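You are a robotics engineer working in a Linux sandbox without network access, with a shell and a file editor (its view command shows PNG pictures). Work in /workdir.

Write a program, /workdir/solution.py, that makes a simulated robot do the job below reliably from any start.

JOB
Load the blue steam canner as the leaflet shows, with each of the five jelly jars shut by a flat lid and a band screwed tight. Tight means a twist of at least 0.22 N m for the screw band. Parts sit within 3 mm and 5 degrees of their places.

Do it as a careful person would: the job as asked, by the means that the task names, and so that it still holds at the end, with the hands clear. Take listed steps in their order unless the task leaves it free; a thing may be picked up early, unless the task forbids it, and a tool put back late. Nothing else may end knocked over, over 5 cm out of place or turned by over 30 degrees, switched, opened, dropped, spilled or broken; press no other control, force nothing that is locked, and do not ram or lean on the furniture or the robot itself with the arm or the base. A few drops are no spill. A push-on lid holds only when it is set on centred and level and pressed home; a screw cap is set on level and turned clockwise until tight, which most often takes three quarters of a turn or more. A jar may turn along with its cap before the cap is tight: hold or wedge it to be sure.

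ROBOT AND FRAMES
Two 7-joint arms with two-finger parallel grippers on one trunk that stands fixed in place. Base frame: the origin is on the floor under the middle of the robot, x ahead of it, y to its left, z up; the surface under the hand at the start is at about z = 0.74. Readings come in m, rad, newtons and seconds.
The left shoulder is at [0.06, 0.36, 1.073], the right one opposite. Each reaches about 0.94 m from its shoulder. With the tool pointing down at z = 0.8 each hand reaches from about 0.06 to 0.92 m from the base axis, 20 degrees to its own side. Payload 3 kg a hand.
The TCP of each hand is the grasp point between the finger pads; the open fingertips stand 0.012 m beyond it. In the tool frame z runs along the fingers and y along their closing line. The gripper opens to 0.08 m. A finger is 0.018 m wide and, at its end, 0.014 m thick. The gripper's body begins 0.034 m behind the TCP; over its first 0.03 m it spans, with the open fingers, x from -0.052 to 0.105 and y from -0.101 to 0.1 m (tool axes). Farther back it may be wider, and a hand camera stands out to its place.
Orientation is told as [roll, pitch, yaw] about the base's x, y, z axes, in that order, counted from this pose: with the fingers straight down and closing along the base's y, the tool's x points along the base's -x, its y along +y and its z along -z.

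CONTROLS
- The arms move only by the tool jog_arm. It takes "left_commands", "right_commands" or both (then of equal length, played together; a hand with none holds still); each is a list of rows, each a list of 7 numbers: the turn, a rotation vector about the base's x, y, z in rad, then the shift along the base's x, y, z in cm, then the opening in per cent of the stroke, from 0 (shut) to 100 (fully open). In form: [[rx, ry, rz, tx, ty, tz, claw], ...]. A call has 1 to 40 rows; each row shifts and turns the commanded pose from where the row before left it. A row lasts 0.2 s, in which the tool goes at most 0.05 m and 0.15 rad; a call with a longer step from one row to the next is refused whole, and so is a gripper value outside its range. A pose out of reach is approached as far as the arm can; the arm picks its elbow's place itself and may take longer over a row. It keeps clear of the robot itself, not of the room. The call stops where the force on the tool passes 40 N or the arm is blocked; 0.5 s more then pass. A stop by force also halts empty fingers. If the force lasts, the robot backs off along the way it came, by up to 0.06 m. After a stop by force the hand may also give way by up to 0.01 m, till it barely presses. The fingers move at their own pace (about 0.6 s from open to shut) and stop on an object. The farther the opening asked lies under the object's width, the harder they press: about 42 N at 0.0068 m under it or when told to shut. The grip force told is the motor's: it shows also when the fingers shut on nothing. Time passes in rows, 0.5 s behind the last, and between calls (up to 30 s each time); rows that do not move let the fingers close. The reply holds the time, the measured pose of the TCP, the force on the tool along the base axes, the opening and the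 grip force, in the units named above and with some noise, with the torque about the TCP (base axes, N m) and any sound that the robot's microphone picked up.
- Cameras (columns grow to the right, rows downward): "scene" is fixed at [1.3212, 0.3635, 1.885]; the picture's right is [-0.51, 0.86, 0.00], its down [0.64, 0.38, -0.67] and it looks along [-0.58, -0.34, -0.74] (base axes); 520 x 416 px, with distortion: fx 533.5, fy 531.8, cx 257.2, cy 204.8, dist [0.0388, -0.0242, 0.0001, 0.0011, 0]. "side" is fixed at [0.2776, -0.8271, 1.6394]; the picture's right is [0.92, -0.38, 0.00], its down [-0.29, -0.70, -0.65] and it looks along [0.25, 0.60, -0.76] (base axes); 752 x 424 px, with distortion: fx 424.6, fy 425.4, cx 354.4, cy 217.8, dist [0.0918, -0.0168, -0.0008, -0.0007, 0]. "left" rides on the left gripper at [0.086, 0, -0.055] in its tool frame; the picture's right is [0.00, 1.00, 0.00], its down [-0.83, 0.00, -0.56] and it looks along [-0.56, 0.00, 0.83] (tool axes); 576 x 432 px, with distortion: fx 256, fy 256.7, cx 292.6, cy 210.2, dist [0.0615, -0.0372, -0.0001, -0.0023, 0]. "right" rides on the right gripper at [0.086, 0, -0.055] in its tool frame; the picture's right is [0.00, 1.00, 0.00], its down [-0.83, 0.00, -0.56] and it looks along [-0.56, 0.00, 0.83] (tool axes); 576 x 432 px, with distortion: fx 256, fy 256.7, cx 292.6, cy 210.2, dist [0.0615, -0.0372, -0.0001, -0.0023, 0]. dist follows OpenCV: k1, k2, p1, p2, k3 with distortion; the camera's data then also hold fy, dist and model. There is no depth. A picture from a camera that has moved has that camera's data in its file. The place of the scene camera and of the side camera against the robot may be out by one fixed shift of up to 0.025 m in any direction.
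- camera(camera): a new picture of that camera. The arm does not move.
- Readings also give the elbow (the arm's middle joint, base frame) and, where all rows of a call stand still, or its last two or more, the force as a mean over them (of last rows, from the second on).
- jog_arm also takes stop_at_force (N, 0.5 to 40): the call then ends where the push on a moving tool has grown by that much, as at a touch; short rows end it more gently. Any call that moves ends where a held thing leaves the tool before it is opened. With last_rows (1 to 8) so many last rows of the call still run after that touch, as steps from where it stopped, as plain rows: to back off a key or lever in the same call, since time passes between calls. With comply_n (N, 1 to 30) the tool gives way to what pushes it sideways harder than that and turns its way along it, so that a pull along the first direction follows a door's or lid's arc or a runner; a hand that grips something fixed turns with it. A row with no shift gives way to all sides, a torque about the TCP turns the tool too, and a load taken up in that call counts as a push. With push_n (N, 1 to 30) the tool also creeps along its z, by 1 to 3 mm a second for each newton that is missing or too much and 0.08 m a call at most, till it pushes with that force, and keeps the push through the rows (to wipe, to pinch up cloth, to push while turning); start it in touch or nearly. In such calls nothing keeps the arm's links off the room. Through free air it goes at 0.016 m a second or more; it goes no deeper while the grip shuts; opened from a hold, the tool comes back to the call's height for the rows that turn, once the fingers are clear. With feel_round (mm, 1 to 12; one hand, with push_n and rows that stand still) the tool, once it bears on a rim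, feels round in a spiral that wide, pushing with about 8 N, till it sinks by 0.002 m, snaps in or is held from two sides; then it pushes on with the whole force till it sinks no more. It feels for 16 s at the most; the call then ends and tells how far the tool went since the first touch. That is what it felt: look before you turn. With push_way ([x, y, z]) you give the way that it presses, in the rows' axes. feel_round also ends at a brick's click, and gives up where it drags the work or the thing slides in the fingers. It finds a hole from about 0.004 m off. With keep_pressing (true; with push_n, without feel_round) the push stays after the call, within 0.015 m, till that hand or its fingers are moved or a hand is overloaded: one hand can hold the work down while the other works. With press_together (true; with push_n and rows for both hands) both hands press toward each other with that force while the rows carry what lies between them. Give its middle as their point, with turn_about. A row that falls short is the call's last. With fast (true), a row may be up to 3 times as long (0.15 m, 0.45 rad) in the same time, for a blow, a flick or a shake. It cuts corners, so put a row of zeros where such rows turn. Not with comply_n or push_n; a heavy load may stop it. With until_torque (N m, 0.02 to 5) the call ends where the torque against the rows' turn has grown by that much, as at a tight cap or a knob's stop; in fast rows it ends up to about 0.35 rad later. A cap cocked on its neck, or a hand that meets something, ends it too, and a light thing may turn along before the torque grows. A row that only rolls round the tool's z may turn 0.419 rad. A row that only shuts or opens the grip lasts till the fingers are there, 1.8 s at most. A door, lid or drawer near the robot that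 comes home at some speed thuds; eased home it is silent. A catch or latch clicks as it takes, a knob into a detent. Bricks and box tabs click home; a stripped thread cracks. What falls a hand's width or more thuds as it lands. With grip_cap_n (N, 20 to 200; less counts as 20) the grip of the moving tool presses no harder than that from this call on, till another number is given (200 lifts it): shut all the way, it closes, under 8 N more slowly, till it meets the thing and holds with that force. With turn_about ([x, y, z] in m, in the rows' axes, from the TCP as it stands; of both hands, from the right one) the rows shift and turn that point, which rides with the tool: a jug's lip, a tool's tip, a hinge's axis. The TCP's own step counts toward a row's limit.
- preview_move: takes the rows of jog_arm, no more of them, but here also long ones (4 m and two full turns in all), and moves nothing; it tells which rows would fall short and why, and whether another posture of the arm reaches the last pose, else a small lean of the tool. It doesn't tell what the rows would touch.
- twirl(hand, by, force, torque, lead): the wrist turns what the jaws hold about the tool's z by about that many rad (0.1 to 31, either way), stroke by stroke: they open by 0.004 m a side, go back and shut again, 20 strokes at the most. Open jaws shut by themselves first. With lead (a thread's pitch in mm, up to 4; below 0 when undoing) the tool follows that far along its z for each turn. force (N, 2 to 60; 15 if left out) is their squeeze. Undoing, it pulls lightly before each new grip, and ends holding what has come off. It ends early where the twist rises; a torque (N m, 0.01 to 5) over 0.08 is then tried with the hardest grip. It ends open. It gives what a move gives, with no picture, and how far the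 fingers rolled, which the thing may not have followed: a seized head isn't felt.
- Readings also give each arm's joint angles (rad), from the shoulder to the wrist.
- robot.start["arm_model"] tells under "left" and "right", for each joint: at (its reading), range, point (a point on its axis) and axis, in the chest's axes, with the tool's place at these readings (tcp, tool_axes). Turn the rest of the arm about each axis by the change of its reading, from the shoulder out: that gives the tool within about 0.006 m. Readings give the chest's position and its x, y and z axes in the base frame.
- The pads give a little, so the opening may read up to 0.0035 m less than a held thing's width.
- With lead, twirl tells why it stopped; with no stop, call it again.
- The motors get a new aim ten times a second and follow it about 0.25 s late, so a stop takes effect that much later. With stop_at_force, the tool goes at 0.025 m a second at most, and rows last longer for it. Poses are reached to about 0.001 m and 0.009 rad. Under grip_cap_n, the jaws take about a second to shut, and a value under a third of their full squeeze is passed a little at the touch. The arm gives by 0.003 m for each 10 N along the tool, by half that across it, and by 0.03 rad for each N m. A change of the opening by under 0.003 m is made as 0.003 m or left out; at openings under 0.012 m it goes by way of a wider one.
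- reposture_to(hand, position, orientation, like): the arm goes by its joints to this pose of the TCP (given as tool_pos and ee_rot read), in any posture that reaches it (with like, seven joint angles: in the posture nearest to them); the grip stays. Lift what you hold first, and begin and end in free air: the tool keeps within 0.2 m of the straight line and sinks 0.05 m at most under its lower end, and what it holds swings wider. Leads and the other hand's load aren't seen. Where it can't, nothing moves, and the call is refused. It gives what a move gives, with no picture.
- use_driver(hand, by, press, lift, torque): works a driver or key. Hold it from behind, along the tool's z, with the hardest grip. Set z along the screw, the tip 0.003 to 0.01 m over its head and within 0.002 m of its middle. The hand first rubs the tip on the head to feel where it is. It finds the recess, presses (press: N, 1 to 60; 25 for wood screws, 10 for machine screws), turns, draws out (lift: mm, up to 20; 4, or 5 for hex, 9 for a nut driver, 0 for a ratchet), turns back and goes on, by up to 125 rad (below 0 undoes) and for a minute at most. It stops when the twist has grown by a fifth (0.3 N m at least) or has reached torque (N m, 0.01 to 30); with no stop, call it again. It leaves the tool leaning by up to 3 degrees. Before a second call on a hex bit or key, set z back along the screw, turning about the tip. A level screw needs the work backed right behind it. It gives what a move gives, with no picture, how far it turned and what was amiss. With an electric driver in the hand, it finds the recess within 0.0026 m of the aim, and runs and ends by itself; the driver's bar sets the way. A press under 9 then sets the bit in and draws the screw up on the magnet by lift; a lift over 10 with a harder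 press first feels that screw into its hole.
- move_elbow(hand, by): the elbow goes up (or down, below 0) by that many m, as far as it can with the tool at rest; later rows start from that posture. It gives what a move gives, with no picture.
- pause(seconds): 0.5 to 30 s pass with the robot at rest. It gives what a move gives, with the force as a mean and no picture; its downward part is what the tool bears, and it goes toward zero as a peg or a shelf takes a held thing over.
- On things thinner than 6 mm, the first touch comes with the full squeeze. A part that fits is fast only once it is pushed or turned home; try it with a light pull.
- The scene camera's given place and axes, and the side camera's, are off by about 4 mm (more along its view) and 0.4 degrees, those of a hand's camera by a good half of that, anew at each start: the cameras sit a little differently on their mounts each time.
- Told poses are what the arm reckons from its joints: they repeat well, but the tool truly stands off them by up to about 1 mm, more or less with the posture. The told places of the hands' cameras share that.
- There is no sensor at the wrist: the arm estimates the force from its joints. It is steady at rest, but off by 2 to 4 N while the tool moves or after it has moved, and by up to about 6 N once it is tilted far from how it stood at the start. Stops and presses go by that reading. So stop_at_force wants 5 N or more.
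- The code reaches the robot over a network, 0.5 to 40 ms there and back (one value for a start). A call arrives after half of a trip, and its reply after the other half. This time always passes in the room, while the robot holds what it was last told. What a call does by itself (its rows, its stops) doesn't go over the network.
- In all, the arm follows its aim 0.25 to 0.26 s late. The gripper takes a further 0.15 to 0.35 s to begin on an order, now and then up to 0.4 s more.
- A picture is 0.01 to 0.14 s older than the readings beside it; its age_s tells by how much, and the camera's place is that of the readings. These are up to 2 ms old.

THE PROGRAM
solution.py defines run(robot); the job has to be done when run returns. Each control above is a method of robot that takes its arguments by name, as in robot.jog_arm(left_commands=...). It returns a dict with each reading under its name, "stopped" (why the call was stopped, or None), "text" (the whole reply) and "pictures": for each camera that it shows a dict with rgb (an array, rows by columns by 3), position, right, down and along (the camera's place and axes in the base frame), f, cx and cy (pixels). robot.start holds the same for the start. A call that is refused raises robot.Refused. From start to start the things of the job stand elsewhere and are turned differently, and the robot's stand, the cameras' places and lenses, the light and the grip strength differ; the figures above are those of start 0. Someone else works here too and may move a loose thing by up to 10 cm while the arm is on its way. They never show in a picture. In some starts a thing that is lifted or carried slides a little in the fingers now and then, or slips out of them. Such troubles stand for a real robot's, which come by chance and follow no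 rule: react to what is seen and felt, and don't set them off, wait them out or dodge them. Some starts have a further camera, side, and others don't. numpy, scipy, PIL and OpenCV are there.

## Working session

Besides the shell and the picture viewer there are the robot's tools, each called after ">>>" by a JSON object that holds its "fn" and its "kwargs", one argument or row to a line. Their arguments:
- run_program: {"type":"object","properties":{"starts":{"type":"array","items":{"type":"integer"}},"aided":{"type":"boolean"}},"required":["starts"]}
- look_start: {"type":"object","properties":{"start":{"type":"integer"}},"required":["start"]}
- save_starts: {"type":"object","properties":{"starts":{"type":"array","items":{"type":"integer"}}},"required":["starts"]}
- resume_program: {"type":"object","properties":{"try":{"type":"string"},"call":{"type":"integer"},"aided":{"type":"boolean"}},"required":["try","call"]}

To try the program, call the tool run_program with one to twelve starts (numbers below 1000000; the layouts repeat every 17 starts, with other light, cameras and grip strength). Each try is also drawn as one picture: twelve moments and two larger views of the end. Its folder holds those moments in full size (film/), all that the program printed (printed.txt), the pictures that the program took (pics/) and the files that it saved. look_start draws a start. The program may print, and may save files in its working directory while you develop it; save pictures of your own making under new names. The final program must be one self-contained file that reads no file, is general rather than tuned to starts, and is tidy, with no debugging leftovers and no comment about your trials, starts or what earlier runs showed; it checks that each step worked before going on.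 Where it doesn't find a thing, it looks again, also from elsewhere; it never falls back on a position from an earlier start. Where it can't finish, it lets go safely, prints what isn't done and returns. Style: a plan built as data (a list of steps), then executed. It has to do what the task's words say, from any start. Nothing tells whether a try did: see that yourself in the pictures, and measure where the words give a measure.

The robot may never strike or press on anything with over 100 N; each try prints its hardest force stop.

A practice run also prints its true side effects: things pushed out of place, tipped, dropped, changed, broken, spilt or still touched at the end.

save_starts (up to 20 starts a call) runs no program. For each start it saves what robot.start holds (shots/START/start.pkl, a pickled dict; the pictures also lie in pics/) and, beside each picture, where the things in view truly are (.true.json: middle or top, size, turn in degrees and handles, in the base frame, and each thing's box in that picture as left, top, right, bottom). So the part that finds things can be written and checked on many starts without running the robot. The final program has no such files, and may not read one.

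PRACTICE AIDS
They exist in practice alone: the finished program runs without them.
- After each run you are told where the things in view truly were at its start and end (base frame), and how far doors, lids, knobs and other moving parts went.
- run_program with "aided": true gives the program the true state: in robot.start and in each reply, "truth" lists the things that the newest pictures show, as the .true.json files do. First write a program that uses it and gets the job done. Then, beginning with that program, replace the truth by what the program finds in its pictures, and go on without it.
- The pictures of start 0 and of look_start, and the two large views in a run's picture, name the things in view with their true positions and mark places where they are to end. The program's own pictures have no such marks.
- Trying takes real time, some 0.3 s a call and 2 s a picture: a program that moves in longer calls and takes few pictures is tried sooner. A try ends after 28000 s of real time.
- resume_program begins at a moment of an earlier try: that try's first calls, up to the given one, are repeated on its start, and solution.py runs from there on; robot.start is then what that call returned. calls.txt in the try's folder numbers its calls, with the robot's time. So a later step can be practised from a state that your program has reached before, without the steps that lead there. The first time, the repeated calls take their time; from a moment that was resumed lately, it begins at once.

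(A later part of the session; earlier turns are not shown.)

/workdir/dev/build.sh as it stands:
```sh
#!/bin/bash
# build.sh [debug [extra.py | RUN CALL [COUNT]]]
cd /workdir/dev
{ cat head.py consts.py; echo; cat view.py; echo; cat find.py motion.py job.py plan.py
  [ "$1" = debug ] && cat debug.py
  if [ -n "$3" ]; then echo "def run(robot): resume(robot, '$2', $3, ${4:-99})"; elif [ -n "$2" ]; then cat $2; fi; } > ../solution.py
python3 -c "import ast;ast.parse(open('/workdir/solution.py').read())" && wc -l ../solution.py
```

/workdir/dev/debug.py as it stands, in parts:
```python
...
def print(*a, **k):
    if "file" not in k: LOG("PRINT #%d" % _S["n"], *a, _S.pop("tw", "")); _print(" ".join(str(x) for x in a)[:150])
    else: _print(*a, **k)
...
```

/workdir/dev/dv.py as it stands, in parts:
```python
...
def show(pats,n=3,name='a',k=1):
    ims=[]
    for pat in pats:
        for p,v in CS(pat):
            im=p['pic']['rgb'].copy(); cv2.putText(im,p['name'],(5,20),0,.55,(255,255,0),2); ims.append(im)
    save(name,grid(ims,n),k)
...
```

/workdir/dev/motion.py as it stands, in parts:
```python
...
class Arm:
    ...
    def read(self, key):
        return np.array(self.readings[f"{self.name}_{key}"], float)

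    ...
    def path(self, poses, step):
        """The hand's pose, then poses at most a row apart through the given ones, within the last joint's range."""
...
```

```bash
cd /workdir/dev; cat > sm <<'EOF'
#!/usr/bin/env python3
import sys,glob,re,os
for d in sorted(glob.glob('/workdir/runs/%s*'%sys.argv[1])):
    L=open(d+'/log.txt').read().split('\n'); tw=[]
    for l in L:
        if ' twist ' in l:
            v=[(float(a)+float(b))/2 for a,b in re.findall(r' (-?\d\.\d\d),(-?\d\.\d\d)(?![\d)])',l)]; tw.append('%.2f/%d'%(max(v),len(v)))
    print(os.path.basename(d),'twists',' '.join(tw),'sounds',sum('SOUND' in l for l in L),'reach',sum('out of reach' in l for l in L),'none',sum('NONE' in l for l in L))
EOF
./sm 038; N=$(grep -m1 "lies askew" /workdir/runs/038_start78/log.txt | sed -e 's/.*#\([0-9]*\).*/\1/'); ./lg 038_start78 $((N-45)) $((N+32)) 175 | grep -v reposture;  N=$(grep -m1 "met something" /workdir/runs/038_start83/log.txt | sed -e 's/.*#\([0-9]*\).*/\1/'); ./lg 038_start83 $((N-8)) $((N)) 175
```

```text
038_start55 twists 0.43/30 0.38/20 0.57/2 0.46/17 0.35/12 sounds 0 reach 0 none 0
038_start68 twists 0.53/4 0.51/4 0.61/3 0.71/4 0.67/4 sounds 0 reach 0 none 7
038_start71 twists 0.50/8 0.64/10 0.54/5 0.43/7 0.59/4 sounds 0 reach 0 none 3
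038_start73 twists 0.57/6 0.56/2 0.49/13 sounds 1 reach 0 none 22
038_start74 twists  sounds 0 reach 0 none 25
038_start75 twists 0.43/11 0.55/4 0.45/12 0.54/29 0.51/6 sounds 0 reach 0 none 0
038_start76 twists 0.49/3 0.63/9 0.56/2 0.51/2 0.58/9 sounds 0 reach 0 none 0
038_start78 twists 0.64/3 0.54/6 0.50/7 0.57/6 0.60/17 sounds 0 reach 0 none 3
038_start79 twists 0.48/6 0.55/3 0.68/4 0.68/6 0.67/3 sounds 1 reach 0 none 0
038_start82 twists 0.43/4 0.70/8 0.57/12 0.56/2 0.52/6 sounds 0 reach 0 none 0
038_start83 twists 0.62/3 0.57/4 0.53/7 0.65/3 0.54/21 sounds 0 reach 0 none 2
038_start84 twists 0.50/20 0.54/6 0.54/9 0.44/11 0.47/5 sounds 0 reach 0 none 3
 280.5 #165 choose [right [[ 0.406 -0.222 0.763] [ 0.398 -0.41 0.763] [ 0.41 -0.16 0.763] [ 0.404 -0.284 0.763] [ 0.402 -0.348 0.763]] [ 0.6708 -0.0122 0.8243] 0.0580 0.0000] 
 285.0 #167 locate lid [ 0.4085 -0.1614] moved [-1.5 -1.4] fit 0.65 err [0.5 0.6] z0.758 tilt 0
 286.6 #169 locate lid [ 0.4086 -0.1611] moved [0.1 0.3] fit 0.50 err [0.6 0.9] z0.758 tilt 0
 296.5 #175 grasp [right lid [ 0.4086 -0.1611 0.763 ] 0.0440] -> at [ 0.4071 -0.1616 0.7621] w 0.0443 true [0.407, -0.162] z0.758 yaw -93 tilt 0
 301.8 #178 locate jar [ 0.6709 -0.0123] moved [ 0.1 -0.1] fit 0.42 err [ 0.9 -0.3] z0.755 tilt 0
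 306.6 #182 lower lid -> [ 0.6709 -0.0123 0.8138] at [ 0.6703 -0.0129 0.826 ] left 8.1 true [0.669, -0.012] z0.821 yaw -160 tilt 1
 310.4 #186 locate lid [ 0.6766 -0.0157] moved [ 5.7 -3.4] fit 0.43 err [0.6 0.3] z0.808 tilt 8
 324.0 #190 grasp [right lid [ 0.6709 -0.0123 0.8195] 0.0460] -> at [ 0.6701 -0.0112 0.8195] w 0.0468 true [0.671, -0.016] z0.810 yaw -158 tilt 7
 328.3 #194 locate lid [ 0.6751 -0.0149] moved [ 4.3 -2.7] fit 0.42 err [1.1 1.1] z0.809 tilt 6
 339.3 #198 grasp [right lid [ 0.6709 -0.0123 0.8195] 0.0460] -> at [ 0.6712 -0.0126 0.8196] w 0.0470 true [0.672, -0.016] z0.810 yaw -157 tilt 6
 343.1 #202 locate lid [ 0.6728 -0.0148] moved [ 1.9 -2.6] fit 0.45 err [0.8 1.2] z0.810 tilt 5
 356.7 #206 grasp [right lid [ 0.6709 -0.0123 0.8195] 0.0460] -> at [ 0.6706 -0.0125 0.8195] w 0.0481 true [0.672, -0.014] z0.810 yaw -154 tilt 6
 360.5 #210 locate lid [ 0.6752 -0.0155] moved [ 4.3 -3.2] fit 0.47 err [ 2.2 -0.5] z0.810 tilt 5
 360.5 PRINT #210 lid 1 on its jar: the lid lies askew 
 391.7 #228 serve [right jar 0.7850] -> 1 
 405.5 #231 locate lid [ 0.6726 -0.0145] moved [ 1.7 -2.3] fit 0.57 err [-0.4 0.5] z0.810 tilt 5
 405.5 #232 locate lid [ 0.6725 -0.0146] moved [ 1.6 -2.3] fit 0.57 err [-0.5 0.4] z0.810 tilt 5
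 417.5 #236 grasp [right lid [ 0.6709 -0.0123 0.8195] 0.0460] -> at [ 0.6712 -0.0123 0.8193] w 0.0449 true [0.675, -0.011] z0.810 yaw -160 tilt 7
 421.5 #240 locate lid [ 0.6753 -0.0105] moved [4.4 1.8] fit 0.42 err [0.3 0.5] z0.810 tilt 5
1164.5 #714 follow_rack 27 of 28 yaw 8 true [0.696, 0.02] z0.744 yaw -117 tilt 0 [2.6, 1.1, 2.1, 2.1, 2.0]
1164.5 #714 turn_rack [0.4887] -> 
1164.5 #714 serve [right lid 0.7850] -> 3 
1164.5 #714 choose [right [[ 0.5946 -0.1302 0.755 ]] [0.703 0.0781 0.8226] 0.0620 0.0000] -> [0 A(-0.31,-0.00) A(0.00,-0.00)] 
1169.0 #716 locate band [ 0.5952 -0.1306] moved [ 0.6 -0.4] fit 0.53 err [ 0.2 -0.6] z0.740 tilt 0
1170.5 #718 locate band [ 0.595 -0.1308] moved [-0.1 -0.1] fit 0.78 err [ 0. -0.8] z0.740 tilt 0
1174.8 #722 right {f7} [ 0.5958 -0.1314 0.7729] yaw -0.31 F [-0.1 -0.5 -0.8] T [ 0.01 -0.19 0.07] w 0.0616 touch2
1174.8 PRINT #722 band 5 on its jar: the hand met something on its way to the band 
```

```bash
cd /workdir/dev; ./lg 038_start78 241 420 175 | grep -v -e reposture -e choose | head -50; python3 - <<'EOF'
from dv import *
show(['038_start78/c0178*','038_start78/c0186*','038_start78/c0202*','038_start78/c0240*'],2)
EOF
```

```text
 435.9 #244 grasp [right lid [ 0.6709 -0.0123 0.8195] 0.0460] -> at [ 0.6718 -0.0118 0.8191] w 0.0479 true [0.673, -0.012] z0.810 yaw -158 tilt 5
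 439.7 #248 locate lid [ 0.6736 -0.0103] moved [2.8 1.9] fit 0.57 err [0.6 1.7] z0.811 tilt 4
 448.1 #252 grasp [right lid [ 0.6709 -0.0123 0.8195] 0.0460] -> at [ 0.6712 -0.0126 0.8184] w 0.0447 true [0.671, -0.012] z0.811 yaw -157 tilt 2
 451.8 #256 locate lid [ 0.6711 -0.0123] moved [0.2 0. ] fit 0.69 err [ 0.1 -0.3] z0.811 tilt 0
 451.8 #256 centre_lid [right [ 0.6709 -0.0123 0.8115]] -> true [0.671, -0.012] z0.811 yaw -157 tilt 0 | true [0.671, -0.012] z0.755 yaw -140 tilt 0
 451.8 STEP #256 lid 2 on its jar
 451.8 #256 serve [right jar 0.7850] -> 2 
 455.6 #258 locate lid [ 0.7226 -0.345 ] moved [ 5.6 -6.2] fit 0.35 err [324.6 6. ] z0.758 tilt 0
 457.6 #260 locate lid NONE near [ 0.7226 -0.345 0.758 ] true [0.398, -0.351] z0.758 yaw -93 tilt 0
 463.1 #262 locate lid [ 0.722 -0.3372] moved [-0.6 7.8] fit 0.33 err [324. 13.8] z0.758 tilt 0
 483.3 #270 find_body lid 0.25 [ 0.7273 -0.3431 0.7452] tilt 8.8 true [0.398, -0.351, 0.76] tilt 0
 483.3 PRINT #270 lid 2 on its jar: the lid is moving 
 518.2 #288 serve [right jar 0.7850] -> 2 
 533.8 #292 locate lid NONE near [0.6126 0.0283 0.8115] true [0.671, -0.012] z0.811 yaw -157 tilt 0
 538.6 #294 locate lid NONE near [0.6126 0.0283 0.8115] true [0.671, -0.012] z0.811 yaw -157 tilt 0
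 543.3 #296 locate lid [ 0.394 -0.4131] moved [-3. -0.3] fit 0.64 err [ 0. -0.1] z0.758 tilt 0
 545.8 #298 locate lid [ 0.3937 -0.413 ] moved [-0.3 0.1] fit 0.54 err [-0.3 -0. ] z0.758 tilt 0
 555.0 #304 grasp [right lid [ 0.3937 -0.413 0.763 ] 0.0440] -> at [ 0.3937 -0.413 0.7628] w 0.0443 true [0.394, -0.413] z0.758 yaw -93 tilt 0
 560.9 #307 locate jar [0.6121 0.0278] moved [-0.5 -0.5] fit 0.29 err [ 0.1 -0.2] z0.755 tilt 0
 565.7 #311 lower lid -> [0.6121 0.0278 0.8138] at [0.6118 0.0274 0.8254] left 6.8 true [0.612, 0.027] z0.821 yaw -87 tilt 0
 569.3 #315 locate lid [0.6123 0.0288] moved [0.2 1. ] fit 0.60 err [ 0.3 -0.2] z0.811 tilt 0
 569.3 #315 centre_lid [right [0.6121 0.0278 0.8115]] -> true [0.612, 0.029] z0.811 yaw -88 tilt 0 | true [0.612, 0.028] z0.755 yaw -179 tilt 0
 569.3 STEP #315 lid 3 on its jar
 569.3 #315 serve [right jar 0.7850] -> 0 
 573.0 #317 locate lid [ 0.4013 -0.2871] moved [-1.7 -0.3] fit 0.66 err [0.3 0.9] z0.758 tilt 0
 574.7 #319 locate lid [ 0.4012 -0.2871] moved [-0.1 0. ] fit 0.55 err [0.2 0.9] z0.758 tilt 0
 584.5 #325 grasp [right lid [ 0.4012 -0.2871 0.763 ] 0.0440] -> at [ 0.4009 -0.2871 0.7627] w 0.0443 true [0.401, -0.288] z0.758 yaw -93 tilt 0
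 589.5 #328 locate jar [ 0.6499 -0.0791] moved [-0.1 -0.8] fit 0.34 err [-0.1 -0.1] z0.755 tilt 0
 594.4 #332 lower lid -> [ 0.6499 -0.0791 0.8138] at [ 0.6497 -0.0788 0.8267] left 8.2 true [0.649, -0.079] z0.822 yaw -135 tilt 1
 597.9 #336 locate lid [ 0.6502 -0.0785] moved [0.2 0.6] fit 0.66 err [ 0.2 -0.5] z0.811 tilt 0
 597.9 #336 centre_lid [right [ 0.6499 -0.0791 0.8115]] -> true [0.65, -0.078] z0.811 yaw -135 tilt 0 | true [0.65, -0.079] z0.755 yaw -62 tilt 0
 597.9 STEP #336 lid 4 on its jar
 597.9 #336 serve [right jar 0.7850] -> 3 
 601.6 #338 locate lid [ 0.3976 -0.3502] moved [-1.4 -1.4] fit 0.66 err [-0.4 0.8] z0.758 tilt 0
 603.3 #340 locate lid [ 0.3974 -0.3503] moved [-0.2 -0.1] fit 0.55 err [-0.6 0.7] z0.758 tilt 0
 613.0 #346 grasp [right lid [ 0.3974 -0.3503 0.763 ] 0.0440] -> at [ 0.3977 -0.3509 0.7624] w 0.0443 true [0.398, -0.351] z0.758 yaw -93 tilt 0
 618.4 #349 locate jar [ 0.5557 -0.0145] moved [-0.2 0.2] fit 0.33 err [0.7 0.5] z0.755 tilt 0
 623.0 #353 lower lid -> [ 0.5557 -0.0145 0.8138] at [ 0.5559 -0.0139 0.8256] left 7.4 true [0.555, -0.014] z0.821 yaw -21 tilt 0
 626.8 #357 locate lid [ 0.5558 -0.0141] moved [0.1 0.4] fit 0.72 err [ 0.8 -0.1] z0.811 tilt 0
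 626.8 #357 centre_lid [right [ 0.5557 -0.0145 0.8115]] -> true [0.555, -0.014] z0.811 yaw -21 tilt 0 | true [0.555, -0.015] z0.755 yaw 151 tilt 0
 626.8 STEP #357 lid 5 on its jar
 626.8 #357 serve [right jar 0.7850] -> 4 
 630.7 #359 locate lid [ 0.4045 -0.2245] moved [-0.5 -1.6] fit 0.66 err [-0.5 0.5] z0.758 tilt 0
 632.4 #361 locate lid [ 0.4046 -0.2242] moved [0.1 0.3] fit 0.55 err [-0.4 0.8] z0.758 tilt 0
 641.9 #367 grasp [right lid [ 0.4046 -0.2242 0.763 ] 0.0440] -> at [ 0.4051 -0.2243 0.7628] w 0.0443 true [0.405, -0.225] z0.758 yaw -93 tilt 0
 646.6 #370 locate jar [ 0.5803 -0.0813] moved [-0.1 -0.4] fit 0.33 err [ 0.3 -0.3] z0.755 tilt 0
 651.4 #374 lower lid -> [ 0.5803 -0.0813 0.8138] at [ 0.58 -0.0817 0.826 ] left 7.4 true [0.579, -0.082] z0.821 yaw -129 tilt 0
 655.2 #378 locate lid [ 0.5807 -0.0812] moved [0.3 0.1] fit 0.59 err [-0.3 -0.2] z0.811 tilt 0
 655.2 #378 centre_lid [right [ 0.5803 -0.0813 0.8115]] -> true [0.581, -0.081] z0.811 yaw -129 tilt 0 | true [0.58, -0.081] z0.755 yaw -109 tilt 0
 655.2 STEP #378 band 1 on its jar
```

View /workdir/v/a.png

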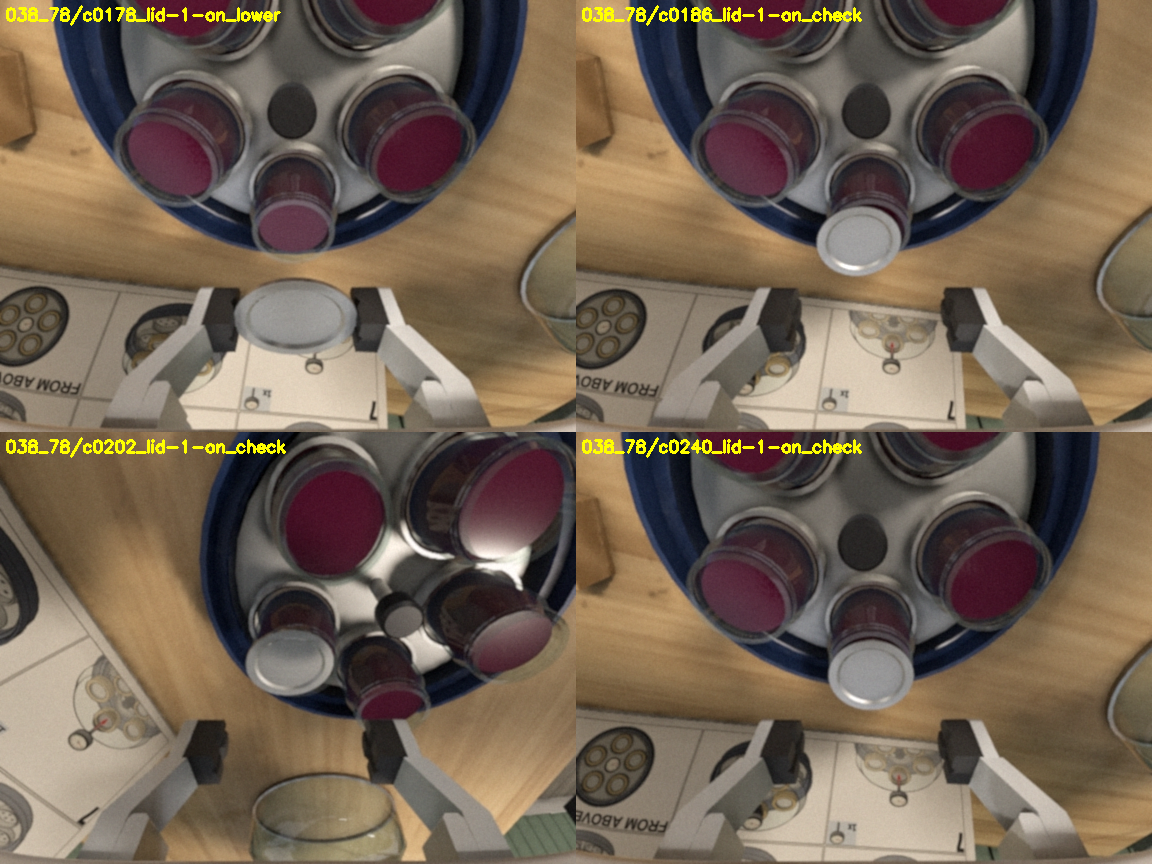

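```bash
cd /workdir/dev; ./build.sh debug
```

```text
1542 ../solution.py
```

>>> {"fn": "run_program", "kwargs": {
  "starts": [86,87,90,91,92,94,97,98,101,74,108,96],
  "aided": true
}}

```text
start 86: the program ran to its end; ended at 1645 s after 977 calls; force stops 0; side effects: none; picture: runs/045_start86/film.png
truly, at the start (base frame, m): canner pan middle [0.727, -0.069, 0.759], turned -87.0 degrees; jar rack middle [0.831, -0.478, 0.771], turned -169.0 degrees; small jelly jar middle [0.553, 0.4, 0.769], turned -177.0 degrees; flat sealing lid middle [0.519, -0.249, 0.76], turned -95.0 degrees; small jelly jar middle [0.526, 0.303, 0.769], turned -171.0 degrees; flat sealing lid middle [0.513, -0.311, 0.76], turned -95.0 degrees; small jelly jar middle [0.56, 0.209, 0.769], turned -75.0 degrees; flat sealing lid middle [0.507, -0.374, 0.76], turned -95.0 degrees; small jelly jar middle [0.477, 0.066, 0.769], turned 28.0 degrees; flat sealing lid middle [0.502, -0.437, 0.76], turned -95.0 degrees; small jelly jar middle [0.758, 0.121, 0.769], turned 35.0 degrees; flat sealing lid middle [0.496, -0.5, 0.76], turned -95.0 degrees; glass canner dome middle [0.769, 0.334, 0.787], turned 133.0 degrees; dial thermometer middle [0.6, -0.068, 0.763], turned 175.0 degrees; screw band middle [0.563, -0.128, 0.746], turned -83.0 degrees; screw band middle [0.603, -0.291, 0.746], turned -105.0 degrees
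truly, at the end (base frame, m): canner pan middle [0.728, -0.069, 0.759], turned -87.0 degrees; jar rack middle [0.727, -0.069, 0.775], turned -135.0 degrees; small jelly jar middle [0.737, -0.129, 0.784], turned -27.0 degrees; flat sealing lid middle [0.737, -0.129, 0.813], turned 60.0 degrees; small jelly jar middle [0.756, -0.015, 0.784], turned 172.0 degrees; flat sealing lid middle [0.684, -0.027, 0.813], turned 143.0 degrees; small jelly jar middle [0.674, -0.096, 0.784], turned -120.0 degrees; flat sealing lid middle [0.675, -0.096, 0.813], turned 127.0 degrees; small jelly jar middle [0.787, -0.078, 0.784], turned -156.0 degrees; flat sealing lid middle [0.787, -0.079, 0.813], turned 154.0 degrees; small jelly jar middle [0.685, -0.027, 0.784], turned -21.0 degrees; flat sealing lid middle [0.756, -0.015, 0.813], turned -121.0 degrees; glass canner dome middle [0.729, -0.069, 0.815], turned 93.0 degrees; dial thermometer middle [0.73, -0.069, 0.849], turned 26.0 degrees; screw band middle [0.674, -0.096, 0.81], turned -121.0 degrees; screw band middle [0.685, -0.027, 0.81], turned -111.0 degrees
dome on the pan: the dome isn't where it was
The canner is loaded.

start 87: the program ran to its end; ended at 1756 s after 1010 calls; force stops 0; side effects: none; picture: runs/045_start87/film.png
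truly, at the start (base frame, m): canner pan middle [0.76, -0.04, 0.759], turned -90.0 degrees; jar rack middle [0.817, -0.427, 0.771], turned 87.0 degrees; small jelly jar middle [0.701, 0.328, 0.769], turned 169.0 degrees; flat sealing lid middle [0.573, -0.194, 0.76], turned -90.0 degrees; small jelly jar middle [0.623, 0.308, 0.769], turned -4.0 degrees; flat sealing lid middle [0.573, -0.257, 0.76], turned -90.0 degrees; small jelly jar middle [0.577, 0.139, 0.769], turned -146.0 degrees; flat sealing lid middle [0.573, -0.32, 0.76], turned -90.0 degrees; small jelly jar middle [0.549, 0.005, 0.769], turned 114.0 degrees; flat sealing lid middle [0.573, -0.383, 0.76], turned -90.0 degrees; small jelly jar middle [0.758, 0.189, 0.769], turned -94.0 degrees; flat sealing lid middle [0.573, -0.446, 0.76], turned -90.0 degrees; glass canner dome middle [0.926, 0.303, 0.787], turned 85.0 degrees; dial thermometer middle [0.648, -0.18, 0.752], turned 59.0 degrees; screw band middle [0.593, -0.105, 0.746], turned -92.0 degrees; screw band middle [0.645, -0.26, 0.746], turned -90.0 degrees
truly, at the end (base frame, m): canner pan middle [0.76, -0.04, 0.759], turned -90.0 degrees; jar rack middle [0.761, -0.04, 0.775], turned -164.0 degrees; small jelly jar middle [0.744, 0.019, 0.784], turned -37.0 degrees; flat sealing lid middle [0.74, -0.097, 0.813], turned 178.0 degrees; small jelly jar middle [0.81, -0.006, 0.784], turned -118.0 degrees; flat sealing lid middle [0.808, -0.076, 0.813], turned -55.0 degrees; small jelly jar middle [0.701, -0.037, 0.784], turned -108.0 degrees; flat sealing lid middle [0.81, -0.006, 0.813], turned -111.0 degrees; small jelly jar middle [0.74, -0.097, 0.784], turned -169.0 degrees; flat sealing lid middle [0.701, -0.037, 0.813], turned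 -123.0 degrees; small jelly jar middle [0.808, -0.076, 0.784], turned -23.0 degrees; flat sealing lid middle [0.744, 0.02, 0.813], turned 105.0 degrees; glass canner dome middle [0.76, -0.039, 0.815], turned 19.0 degrees; dial thermometer middle [0.76, -0.039, 0.849], turned -72.0 degrees; screw band middle [0.744, 0.019, 0.81], turned 92.0 degrees; screw band middle [0.701, -0.037, 0.81], turned -67.0 degrees
thermometer into the dome: the thermometer lay too closely hemmed in and is moved
The canner is loaded.

start 90: the program ran to its end; ended at 1802 s after 1094 calls; force stops 0; side effects: none; picture: runs/045_start90/film.png
truly, at the start (base frame, m): canner pan middle [0.76, -0.04, 0.759], turned -90.0 degrees; jar rack middle [0.781, -0.363, 0.771], turned -91.0 degrees; small jelly jar middle [0.603, 0.401, 0.769], turned 143.0 degrees; flat sealing lid middle [0.561, -0.147, 0.76], turned -89.0 degrees; small jelly jar middle [0.587, 0.291, 0.769], turned 118.0 degrees; flat sealing lid middle [0.562, -0.21, 0.76], turned -89.0 degrees; small jelly jar middle [0.644, 0.142, 0.769], turned -40.0 degrees; flat sealing lid middle [0.563, -0.273, 0.76], turned -89.0 degrees; small jelly jar middle [0.594, 0.023, 0.769], turned 96.0 degrees; flat sealing lid middle [0.565, -0.336, 0.76], turned -89.0 degrees; small jelly jar middle [0.784, 0.157, 0.769], turned 162.0 degrees; flat sealing lid middle [0.566, -0.399, 0.76], turned -89.0 degrees; glass canner dome middle [0.826, 0.329, 0.787], turned 82.0 degrees; dial thermometer middle [0.898, -0.253, 0.763], turned 107.0 degrees; screw band middle [0.648, -0.189, 0.746], turned -83.0 degrees; screw band middle [0.645, -0.26, 0.746], turned -90.0 degrees
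truly, at the end (base frame, m): canner pan middle [0.76, -0.04, 0.759], turned -90.0 degrees; jar rack middle [0.76, -0.04, 0.775], turned -164.0 degrees; small jelly jar middle [0.7, -0.038, 0.784], turned 163.0 degrees; flat sealing lid middle [0.74, -0.097, 0.813], turned 86.0 degrees; small jelly jar middle [0.74, -0.097, 0.784], turned -86.0 degrees; flat sealing lid middle [0.7, -0.037, 0.813], turned 161.0 degrees; small jelly jar middle [0.808, -0.078, 0.784], turned -156.0 degrees; flat sealing lid middle [0.81, -0.006, 0.813], turned -44.0 degrees; small jelly jar middle [0.81, -0.006, 0.784], turned -53.0 degrees; flat sealing lid middle [0.808, -0.078, 0.813], turned -11.0 degrees; small jelly jar middle [0.744, 0.017, 0.784], turned -66.0 degrees; flat sealing lid middle [0.744, 0.017, 0.813], turned -100.0 degrees; glass canner dome middle [0.76, -0.041, 0.815], turned 100.0 degrees; dial thermometer middle [0.76, -0.041, 0.849], turned 75.0 degrees; screw band middle [0.74, -0.097, 0.81], turned -45.0 degrees; screw band middle [0.744, 0.017, 0.81], turned -65.0 degrees
thermometer into the dome: it found no way there; nothing moved
The canner is loaded.

start 91: the program ran to its end; ended at 1830 s after 1024 calls; force stops 0; side effects: none; picture: runs/045_start91/film.png
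truly, at the start (base frame, m): canner pan middle [0.81, -0.09, 0.759], turned -90.0 degrees; jar rack middle [0.859, -0.407, 0.771], turned -90.0 degrees; small jelly jar middle [0.656, 0.282, 0.769], turned 85.0 degrees; flat sealing lid middle [0.609, -0.244, 0.76], turned -89.0 degrees; small jelly jar middle [0.561, 0.099, 0.769], turned -2.0 degrees; flat sealing lid middle [0.61, -0.307, 0.76], turned -89.0 degrees; small jelly jar middle [0.655, 0.118, 0.769], turned 115.0 degrees; flat sealing lid middle [0.61, -0.37, 0.76], turned -89.0 degrees; small jelly jar middle [0.617, -0.043, 0.769], turned -10.0 degrees; flat sealing lid middle [0.611, -0.433, 0.76], turned -89.0 degrees; small jelly jar middle [0.843, 0.1, 0.769], turned 150.0 degrees; flat sealing lid middle [0.612, -0.496, 0.76], turned -89.0 degrees; glass canner dome middle [0.876, 0.301, 0.787], turned 23.0 degrees; dial thermometer middle [0.92, -0.306, 0.768], turned 61.0 degrees; screw band middle [0.636, -0.14, 0.746], turned -109.0 degrees; screw band middle [0.7, -0.281, 0.746], turned -110.0 degrees
truly, at the end (base frame, m): canner pan middle [0.81, -0.089, 0.759], turned -90.0 degrees; jar rack middle [0.81, -0.089, 0.775], turned -142.0 degrees; small jelly jar middle [0.844, -0.04, 0.784], turned -48.0 degrees; flat sealing lid middle [0.813, -0.149, 0.813], turned 118.0 degrees; small jelly jar middle [0.869, -0.105, 0.784], turned 154.0 degrees; flat sealing lid middle [0.868, -0.105, 0.813], turned 98.0 degrees; small jelly jar middle [0.772, -0.041, 0.784], turned 144.0 degrees; flat sealing lid middle [0.845, -0.041, 0.813], turned 169.0 degrees; small jelly jar middle [0.813, -0.148, 0.784], turned 51.0 degrees; flat sealing lid middle [0.772, -0.041, 0.813], turned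 8.0 degrees; small jelly jar middle [0.754, -0.109, 0.784], turned 132.0 degrees; flat sealing lid middle [0.755, -0.109, 0.813], turned -157.0 degrees; glass canner dome middle [0.81, -0.091, 0.815], turned 41.0 degrees; dial thermometer middle [0.81, -0.091, 0.849], turned -86.0 degrees; screw band middle [0.813, -0.148, 0.81], turned 148.0 degrees; screw band middle [0.772, -0.041, 0.81], turned 99.0 degrees
The canner is loaded.

start 92: the program ran to its end; ended at 1664 s after 1046 calls; force stops 0; side effects: none; picture: runs/045_start92/film.png
truly, at the start (base frame, m): canner pan middle [0.658, 0.021, 0.759], turned -93.0 degrees; jar rack middle [0.709, -0.357, 0.771], turned -82.0 degrees; small jelly jar middle [0.487, 0.479, 0.769], turned 40.0 degrees; flat sealing lid middle [0.471, -0.117, 0.76], turned -93.0 degrees; small jelly jar middle [0.508, 0.388, 0.769], turned -94.0 degrees; flat sealing lid middle [0.468, -0.18, 0.76], turned -93.0 degrees; small jelly jar middle [0.485, 0.269, 0.769], turned -158.0 degrees; flat sealing lid middle [0.465, -0.243, 0.76], turned -93.0 degrees; small jelly jar middle [0.472, 0.077, 0.769], turned -87.0 degrees; flat sealing lid middle [0.462, -0.306, 0.76], turned -93.0 degrees; small jelly jar middle [0.598, 0.192, 0.769], turned -2.0 degrees; flat sealing lid middle [0.459, -0.369, 0.76], turned -93.0 degrees; glass canner dome middle [0.837, 0.324, 0.787], turned 173.0 degrees; dial thermometer middle [0.779, -0.264, 0.763], turned 82.0 degrees; screw band middle [0.545, -0.13, 0.746], turned -90.0 degrees; screw band middle [0.545, -0.21, 0.746], turned -90.0 degrees
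truly, at the end (base frame, m): canner pan middle [0.658, 0.021, 0.759], turned -93.0 degrees; jar rack middle [0.659, 0.021, 0.775], turned -39.0 degrees; small jelly jar middle [0.716, 0.036, 0.784], turned -85.0 degrees; flat sealing lid middle [0.663, 0.082, 0.813], turned -125.0 degrees; small jelly jar middle [0.692, -0.03, 0.784], turned -178.0 degrees; flat sealing lid middle [0.602, 0.042, 0.813], turned -105.0 degrees; small jelly jar middle [0.602, 0.042, 0.784], turned 159.0 degrees; flat sealing lid middle [0.693, -0.029, 0.813], turned 161.0 degrees; small jelly jar middle [0.622, -0.026, 0.784], turned -170.0 degrees; flat sealing lid middle [0.622, -0.025, 0.813], turned -153.0 degrees; small jelly jar middle [0.663, 0.082, 0.784], turned -58.0 degrees; flat sealing lid middle [0.716, 0.037, 0.813], turned 146.0 degrees; glass canner dome middle [0.659, 0.019, 0.815], turned 113.0 degrees; dial thermometer middle [0.659, 0.019, 0.849], turned -142.0 degrees; screw band middle [0.622, -0.026, 0.81], turned -60.0 degrees; screw band middle [0.602, 0.042, 0.81], turned -84.0 degrees
rack into the pan: the rack isn't where it was
The canner is loaded.

start 94: the program ran to its end; ended at 1783 s after 1008 calls; force stops 0; side effects: none; picture: runs/045_start94/film.png
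truly, at the start (base frame, m): canner pan middle [0.748, 0.064, 0.759], turned -93.0 degrees; jar rack middle [0.753, -0.354, 0.771], turned -173.0 degrees; small jelly jar middle [0.653, 0.488, 0.769], turned -62.0 degrees; flat sealing lid middle [0.504, -0.055, 0.76], turned -87.0 degrees; small jelly jar middle [0.669, 0.378, 0.769], turned -86.0 degrees; flat sealing lid middle [0.507, -0.118, 0.76], turned -87.0 degrees; small jelly jar middle [0.536, 0.387, 0.769], turned 24.0 degrees; flat sealing lid middle [0.509, -0.181, 0.76], turned -87.0 degrees; small jelly jar middle [0.511, 0.195, 0.769], turned -52.0 degrees; flat sealing lid middle [0.512, -0.244, 0.76], turned -87.0 degrees; small jelly jar middle [0.615, 0.238, 0.769], turned -88.0 degrees; flat sealing lid middle [0.515, -0.307, 0.76], turned -87.0 degrees; glass canner dome middle [0.852, 0.404, 0.787], turned 19.0 degrees; dial thermometer middle [0.793, -0.218, 0.763], turned 178.0 degrees; screw band middle [0.588, -0.058, 0.746], turned -89.0 degrees; screw band middle [0.594, -0.165, 0.746], turned -107.0 degrees
truly, at the end (base frame, m): canner pan middle [0.749, 0.064, 0.759], turned -94.0 degrees; jar rack middle [0.749, 0.063, 0.775], turned -140.0 degrees; small jelly jar middle [0.693, 0.041, 0.784], turned -24.0 degrees; flat sealing lid middle [0.754, 0.003, 0.813], turned -120.0 degrees; small jelly jar middle [0.754, 0.002, 0.784], turned -166.0 degrees; flat sealing lid middle [0.78, 0.114, 0.813], turned 162.0 degrees; small jelly jar middle [0.808, 0.049, 0.784], turned -31.0 degrees; flat sealing lid middle [0.71, 0.11, 0.813], turned -164.0 degrees; small jelly jar middle [0.78, 0.115, 0.784], turned -179.0 degrees; flat sealing lid middle [0.809, 0.049, 0.813], turned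 83.0 degrees; small jelly jar middle [0.71, 0.109, 0.784], turned -7.0 degrees; flat sealing lid middle [0.693, 0.041, 0.813], turned -178.0 degrees; glass canner dome middle [0.749, 0.065, 0.815], turned -47.0 degrees; dial thermometer middle [0.749, 0.065, 0.849], turned 174.0 degrees; screw band middle [0.71, 0.109, 0.81], turned -34.0 degrees; screw band middle [0.78, 0.115, 0.81], turned 82.0 degrees
thermometer into the dome: the thermometer isn't properly between the fingers
The canner is loaded.

start 97: the program ran to its end; ended at 2286 s after 1216 calls; force stops 0; side effects: none; picture: runs/045_start97/film.png
truly, at the start (base frame, m): canner pan middle [0.76, -0.14, 0.759], turned -90.0 degrees; jar rack middle [0.871, -0.561, 0.771], turned 162.0 degrees; small jelly jar middle [0.557, 0.311, 0.769], turned 179.0 degrees; flat sealing lid middle [0.543, -0.207, 0.76], turned -89.0 degrees; small jelly jar middle [0.573, 0.181, 0.769], turned -62.0 degrees; flat sealing lid middle [0.544, -0.27, 0.76], turned -89.0 degrees; small jelly jar middle [0.685, 0.014, 0.769], turned -88.0 degrees; flat sealing lid middle [0.546, -0.333, 0.76], turned -89.0 degrees; small jelly jar middle [0.564, -0.054, 0.769], turned -78.0 degrees; flat sealing lid middle [0.547, -0.396, 0.76], turned -89.0 degrees; small jelly jar middle [0.814, 0.013, 0.769], turned -176.0 degrees; flat sealing lid middle [0.548, -0.459, 0.76], turned -89.0 degrees; glass canner dome middle [0.814, 0.219, 0.787], turned -162.0 degrees; dial thermometer middle [0.742, -0.395, 0.763], turned 43.0 degrees; screw band middle [0.631, -0.289, 0.746], turned -95.0 degrees; screw band middle [0.645, -0.36, 0.746], turned -90.0 degrees
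truly, at the end (base frame, m): canner pan middle [0.76, -0.14, 0.759], turned -90.0 degrees; jar rack middle [0.76, -0.139, 0.775], turned -7.0 degrees; small jelly jar middle [0.815, -0.163, 0.784], turned 159.0 degrees; flat sealing lid middle [0.753, -0.198, 0.813], turned -130.0 degrees; small jelly jar middle [0.575, 0.012, 0.766], turned 120.0 degrees; flat sealing lid middle [0.55, -0.002, 0.765], turned 119.0 degrees; small jelly jar middle [0.801, -0.095, 0.784], turned 156.0 degrees; flat sealing lid middle [0.816, -0.163, 0.813], turned -69.0 degrees; small jelly jar middle [0.753, -0.199, 0.784], turned 56.0 degrees; flat sealing lid middle [0.731, -0.086, 0.813], turned -31.0 degrees; small jelly jar middle [0.731, -0.086, 0.784], turned -76.0 degrees; flat sealing lid middle [0.801, -0.095, 0.813], turned -48.0 degrees; glass canner dome middle [0.814, 0.219, 0.787], turned -162.0 degrees; dial thermometer middle [0.742, -0.395, 0.763], turned 43.0 degrees; screw band middle [0.731, -0.086, 0.81], turned 75.0 degrees; screw band middle [0.753, -0.199, 0.81], turned -89.0 degrees
band 3 on its jar: the band isn't where it was
band 4 tight: the right arm was stopped in row 5 (right hand): the held thing left the tool; the commanded pose is now the measured one
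band 4 tight: the shut jar leaned in the rack and is taken out
band 4 tight: the shut jar isn't properly between the fingers
band 4 tight: the shut jar isn't properly between the fingers
band 4 tight: the shut jar isn't properly between the fingers
band 4 tight: the right hand has no room or reach there
band 4 tight: the right hand has no room or reach there
band 4 tight: the shut jar isn't properly between the fingers
band 4 tight: the right hand has no room or reach there
band 4 tight: the right hand has no room or reach there
band 4 tight: the right hand has no room or reach there
band 4 tight: the shut jar isn't properly between the fingers
Not done: band 4 tight, band 5 on its jar, band 5 screwed down, band 5 tight, rack in the pan's middle, dome on the pan, thermometer into the dome.

start 98: the program ran to its end; ended at 1732 s after 1029 calls; force stops 0; side effects: none; picture: runs/045_start98/film.png
truly, at the start (base frame, m): canner pan middle [0.591, -0.089, 0.759], turned -90.0 degrees; jar rack middle [0.699, -0.524, 0.771], turned 89.0 degrees; small jelly jar middle [0.422, 0.346, 0.769], turned 20.0 degrees; flat sealing lid middle [0.397, -0.224, 0.76], turned -86.0 degrees; small jelly jar middle [0.43, 0.237, 0.769], turned -150.0 degrees; flat sealing lid middle [0.402, -0.286, 0.76], turned -86.0 degrees; small jelly jar middle [0.402, 0.152, 0.769], turned -85.0 degrees; flat sealing lid middle [0.407, -0.349, 0.76], turned -86.0 degrees; small jelly jar middle [0.407, -0.073, 0.769], turned -86.0 degrees; flat sealing lid middle [0.411, -0.412, 0.76], turned -86.0 degrees; small jelly jar middle [0.631, 0.117, 0.769], turned -1.0 degrees; flat sealing lid middle [0.416, -0.475, 0.76], turned -86.0 degrees; glass canner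 dome middle [0.634, 0.315, 0.787], turned 161.0 degrees; dial thermometer middle [0.767, -0.163, 0.752], turned 3.0 degrees; screw band middle [0.495, -0.23, 0.746], turned -90.0 degrees; screw band middle [0.577, -0.346, 0.746], turned -120.0 degrees
truly, at the end (base frame, m): canner pan middle [0.59, -0.089, 0.759], turned -91.0 degrees; jar rack middle [0.589, -0.089, 0.775], turned 128.0 degrees; small jelly jar middle [0.639, -0.123, 0.784], turned -25.0 degrees; flat sealing lid middle [0.636, -0.053, 0.813], turned 139.0 degrees; small jelly jar middle [0.529, -0.091, 0.784], turned -156.0 degrees; flat sealing lid middle [0.529, -0.092, 0.813], turned -116.0 degrees; small jelly jar middle [0.636, -0.053, 0.784], turned -172.0 degrees; flat sealing lid middle [0.572, -0.147, 0.813], turned -122.0 degrees; small jelly jar middle [0.572, -0.147, 0.784], turned -121.0 degrees; flat sealing lid middle [0.569, -0.032, 0.813], turned 165.0 degrees; small jelly jar middle [0.568, -0.033, 0.784], turned -57.0 degrees; flat sealing lid middle [0.639, -0.123, 0.813], turned -41.0 degrees; glass canner dome middle [0.59, -0.088, 0.815], turned 127.0 degrees; dial thermometer middle [0.591, -0.087, 0.849], turned 61.0 degrees; screw band middle [0.572, -0.147, 0.81], turned -81.0 degrees; screw band middle [0.639, -0.123, 0.81], turned -107.0 degrees
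thermometer into the dome: the hand met something on its way to the thermometer
thermometer into the dome: the thermometer lay too closely hemmed in and is moved
The canner is loaded.

start 101: the program ran to its end; ended at 1636 s after 1022 calls; force stops 0; side effects: none; picture: runs/045_start101/film.png
truly, at the start (base frame, m): canner pan middle [0.583, -0.022, 0.759], turned -88.0 degrees; jar rack middle [0.653, -0.452, 0.771], turned 178.0 degrees; small jelly jar middle [0.539, 0.27, 0.769], turned 28.0 degrees; flat sealing lid middle [0.401, -0.131, 0.76], turned -89.0 degrees; small jelly jar middle [0.411, 0.297, 0.769], turned -147.0 degrees; flat sealing lid middle [0.402, -0.194, 0.76], turned -89.0 degrees; small jelly jar middle [0.407, 0.165, 0.769], turned -88.0 degrees; flat sealing lid middle [0.404, -0.257, 0.76], turned -89.0 degrees; small jelly jar middle [0.395, -0.022, 0.769], turned 62.0 degrees; flat sealing lid middle [0.405, -0.32, 0.76], turned -89.0 degrees; small jelly jar middle [0.639, 0.156, 0.769], turned -93.0 degrees; flat sealing lid middle [0.406, -0.383, 0.76], turned -89.0 degrees; glass canner dome middle [0.717, 0.355, 0.787], turned -15.0 degrees; dial thermometer middle [0.739, -0.298, 0.763], turned -176.0 degrees; screw band middle [0.495, -0.18, 0.746], turned -90.0 degrees; screw band middle [0.512, -0.248, 0.746], turned -90.0 degrees
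truly, at the end (base frame, m): canner pan middle [0.584, -0.023, 0.759], turned -88.0 degrees; jar rack middle [0.584, -0.023, 0.775], turned -139.0 degrees; small jelly jar middle [0.544, 0.021, 0.784], turned -41.0 degrees; flat sealing lid middle [0.615, 0.028, 0.813], turned -137.0 degrees; small jelly jar middle [0.59, -0.084, 0.784], turned 135.0 degrees; flat sealing lid middle [0.545, 0.022, 0.813], turned -118.0 degrees; small jelly jar middle [0.529, -0.047, 0.784], turned -144.0 degrees; flat sealing lid middle [0.589, -0.084, 0.813], turned -119.0 degrees; small jelly jar middle [0.615, 0.028, 0.784], turned 31.0 degrees; flat sealing lid middle [0.529, -0.046, 0.813], turned 140.0 degrees; small jelly jar middle [0.643, -0.037, 0.784], turned -128.0 degrees; flat sealing lid middle [0.644, -0.037, 0.813], turned -146.0 degrees; glass canner dome middle [0.585, -0.023, 0.815], turned -51.0 degrees; dial thermometer middle [0.585, -0.023, 0.849], turned 86.0 degrees; screw band middle [0.544, 0.021, 0.81], turned -128.0 degrees; screw band middle [0.643, -0.037, 0.81], turned -104.0 degrees
jar 4 into the rack: the jar isn't where it was
The canner is loaded.

start 74: the program ran to its end; ended at 1901 s after 1033 calls; force stops 0; side effects: none; picture: runs/045_start74/film.png
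truly, at the start (base frame, m): canner pan middle [0.81, -0.09, 0.759], turned -90.0 degrees; jar rack middle [0.859, -0.407, 0.771], turned -90.0 degrees; small jelly jar middle [0.656, 0.282, 0.769], turned 85.0 degrees; flat sealing lid middle [0.609, -0.244, 0.76], turned -89.0 degrees; small jelly jar middle [0.561, 0.099, 0.769], turned -2.0 degrees; flat sealing lid middle [0.61, -0.307, 0.76], turned -89.0 degrees; small jelly jar middle [0.655, 0.118, 0.769], turned 115.0 degrees; flat sealing lid middle [0.61, -0.37, 0.76], turned -89.0 degrees; small jelly jar middle [0.617, -0.043, 0.769], turned -10.0 degrees; flat sealing lid middle [0.611, -0.433, 0.76], turned -89.0 degrees; small jelly jar middle [0.843, 0.1, 0.769], turned 150.0 degrees; flat sealing lid middle [0.612, -0.496, 0.76], turned -89.0 degrees; glass canner dome middle [0.876, 0.301, 0.787], turned 23.0 degrees; dial thermometer middle [0.92, -0.306, 0.768], turned 61.0 degrees; screw band middle [0.636, -0.14, 0.746], turned -109.0 degrees; screw band middle [0.7, -0.281, 0.746], turned -110.0 degrees
truly, at the end (base frame, m): canner pan middle [0.811, -0.09, 0.759], turned -90.0 degrees; jar rack middle [0.813, -0.089, 0.775], turned -72.0 degrees; small jelly jar middle [0.777, -0.039, 0.784], turned 0.0 degrees; flat sealing lid middle [0.869, -0.108, 0.813], turned -100.0 degrees; small jelly jar middle [0.869, -0.108, 0.784], turned -142.0 degrees; flat sealing lid middle [0.776, -0.039, 0.813], turned -137.0 degrees; small jelly jar middle [0.755, -0.107, 0.784], turned -109.0 degrees; flat sealing lid middle [0.754, -0.107, 0.813], turned -78.0 degrees; small jelly jar middle [0.848, -0.041, 0.784], turned 176.0 degrees; flat sealing lid middle [0.848, -0.041, 0.813], turned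 152.0 degrees; small jelly jar middle [0.813, -0.148, 0.784], turned -138.0 degrees; flat sealing lid middle [0.813, -0.147, 0.813], turned -133.0 degrees; glass canner dome middle [0.876, 0.301, 0.787], turned 23.0 degrees; dial thermometer middle [0.916, -0.308, 0.763], turned 53.0 degrees; screw band middle [0.636, -0.14, 0.746], turned -109.0 degrees; screw band middle [0.777, -0.039, 0.81], turned 143.0 degrees
jar 4 into the rack: the left arm was stopped in row 5 (left hand): the held thing left the tool; the commanded pose is now the measured one
jar 4 into the rack: it found no way there; nothing moved
jar 4 into the rack: the jar isn't where it was
band 3 tight: the right arm was stopped in row 5 (right hand): the held thing left the tool; the commanded pose is now the measured one
band 3 tight: the shut jar isn't in its pocket
band 3 tight: the shut jar isn't in its pocket
band 3 tight: the shut jar isn't in its pocket
band 3 tight: the shut jar isn't in its pocket
band 3 tight: the shut jar isn't in its pocket
band 3 tight: the shut jar isn't in its pocket
band 3 tight: the shut jar isn't in its pocket
band 3 tight: the shut jar isn't in its pocket
band 3 tight: the shut jar isn't in its pocket
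band 3 tight: the shut jar isn't in its pocket
band 3 tight: the shut jar isn't in its pocket
Not done: band 3 tight, band 4 on its jar, band 4 screwed down, band 4 tight, band 5 on its jar, band 5 screwed down, band 5 tight, rack in the pan's

start 108: the program ran to its end; ended at 1806 s after 1032 calls; force stops 0; side effects: none; picture: runs/045_start108/film.png
truly, at the start (base frame, m): canner pan middle [0.81, -0.09, 0.759], turned -90.0 degrees; jar rack middle [0.859, -0.407, 0.771], turned -90.0 degrees; small jelly jar middle [0.656, 0.282, 0.769], turned 85.0 degrees; flat sealing lid middle [0.609, -0.244, 0.76], turned -89.0 degrees; small jelly jar middle [0.561, 0.099, 0.769], turned -2.0 degrees; flat sealing lid middle [0.61, -0.307, 0.76], turned -89.0 degrees; small jelly jar middle [0.655, 0.118, 0.769], turned 115.0 degrees; flat sealing lid middle [0.61, -0.37, 0.76], turned -89.0 degrees; small jelly jar middle [0.617, -0.043, 0.769], turned -10.0 degrees; flat sealing lid middle [0.611, -0.433, 0.76], turned -89.0 degrees; small jelly jar middle [0.843, 0.1, 0.769], turned 150.0 degrees; flat sealing lid middle [0.612, -0.496, 0.76], turned -89.0 degrees; glass canner dome middle [0.876, 0.301, 0.787], turned 23.0 degrees; dial thermometer middle [0.92, -0.306, 0.768], turned 61.0 degrees; screw band middle [0.636, -0.14, 0.746], turned -109.0 degrees; screw band middle [0.7, -0.281, 0.746], turned -110.0 degrees
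truly, at the end (base frame, m): canner pan middle [0.811, -0.09, 0.759], turned -90.0 degrees; jar rack middle [0.812, -0.09, 0.775], turned 144.0 degrees; small jelly jar middle [0.869, -0.108, 0.784], turned 60.0 degrees; flat sealing lid middle [0.776, -0.04, 0.813], turned 130.0 degrees; small jelly jar middle [0.811, -0.15, 0.784], turned 43.0 degrees; flat sealing lid middle [0.869, -0.107, 0.813], turned 25.0 degrees; small jelly jar middle [0.753, -0.109, 0.784], turned 132.0 degrees; flat sealing lid middle [0.811, -0.15, 0.813], turned 25.0 degrees; small jelly jar middle [0.775, -0.04, 0.784], turned -111.0 degrees; flat sealing lid middle [0.847, -0.04, 0.813], turned 109.0 degrees; small jelly jar middle [0.847, -0.041, 0.784], turned 21.0 degrees; flat sealing lid middle [0.754, -0.108, 0.813], turned 138.0 degrees; glass canner dome middle [0.81, -0.09, 0.815], turned 42.0 degrees; dial thermometer middle [0.811, -0.09, 0.849], turned -97.0 degrees; screw band middle [0.775, -0.04, 0.81], turned -115.0 degrees; screw band middle [0.811, -0.15, 0.81], turned 18.0 degrees
The canner is loaded.

start 96: the program ran to its end; ended at 3783 s after 1844 calls; force stops 0; side effects: none; picture: runs/045_start96/film.png
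truly, at the start (base frame, m): canner pan middle [0.68, 0.057, 0.759], turned -87.0 degrees; jar rack middle [0.715, -0.284, 0.771], turned -86.0 degrees; small jelly jar middle [0.477, 0.345, 0.769], turned 76.0 degrees; flat sealing lid middle [0.473, -0.094, 0.76], turned -90.0 degrees; small jelly jar middle [0.578, 0.404, 0.769], turned -101.0 degrees; flat sealing lid middle [0.473, -0.157, 0.76], turned -90.0 degrees; small jelly jar middle [0.571, 0.332, 0.769], turned 1.0 degrees; flat sealing lid middle [0.473, -0.22, 0.76], turned -90.0 degrees; small jelly jar middle [0.491, 0.144, 0.769], turned -133.0 degrees; flat sealing lid middle [0.473, -0.283, 0.76], turned -90.0 degrees; small jelly jar middle [0.682, 0.244, 0.769], turned 86.0 degrees; flat sealing lid middle [0.473, -0.346, 0.76], turned -90.0 degrees; glass canner dome middle [0.788, 0.462, 0.787], turned 74.0 degrees; dial thermometer middle [0.754, -0.044, 0.763], turned -47.0 degrees; screw band middle [0.507, 0.053, 0.746], turned 176.0 degrees; screw band middle [0.548, -0.167, 0.746], turned -95.0 degrees
truly, at the end (base frame, m): canner pan middle [0.68, 0.058, 0.759], turned -87.0 degrees; jar rack middle [0.68, 0.058, 0.775], turned -104.0 degrees; small jelly jar middle [0.621, 0.074, 0.784], turned 19.0 degrees; flat sealing lid middle [0.675, 0.118, 0.813], turned 172.0 degrees; small jelly jar middle [0.675, 0.118, 0.784], turned -164.0 degrees; flat sealing lid middle [0.719, 0.012, 0.813], turned 160.0 degrees; small jelly jar middle [0.719, 0.012, 0.784], turned 152.0 degrees; flat sealing lid middle [0.736, 0.082, 0.813], turned -54.0 degrees; small jelly jar middle [0.649, 0.008, 0.784], turned 160.0 degrees; flat sealing lid middle [0.621, 0.073, 0.813], turned -144.0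 degrees; small jelly jar middle [0.736, 0.082, 0.784], turned -43.0 degrees; flat sealing lid middle [0.649, 0.008, 0.813], turned -125.0 degrees; glass canner dome middle [0.68, 0.057, 0.815], turned 38.0 degrees; dial thermometer middle [0.425, 0.128, 0.725], turned 53.0 degrees; screw band middle [0.675, 0.118, 0.81], turned -166.0 degrees; screw band middle [0.719, 0.012, 0.81], turned -126.0 degrees
thermometer into the dome: the stem doesn't go into the knob
thermometer into the dome: the thermometer isn't in view
thermometer into the dome: the thermometer isn't in view
thermometer into the dome: the thermometer isn't in view
thermometer into the dome: the thermometer isn't in view
thermometer into the dome: the thermometer isn't in view
thermometer into the dome: the thermometer isn't in view
thermometer into the dome: the thermometer isn't in view
thermometer into the dome: the thermometer isn't in view
thermometer into the dome: the thermometer isn't in view
thermometer into the dome: the thermometer isn't in view
thermometer into the dome: the thermometer isn't in view
Not done: thermometer into the dome.
```

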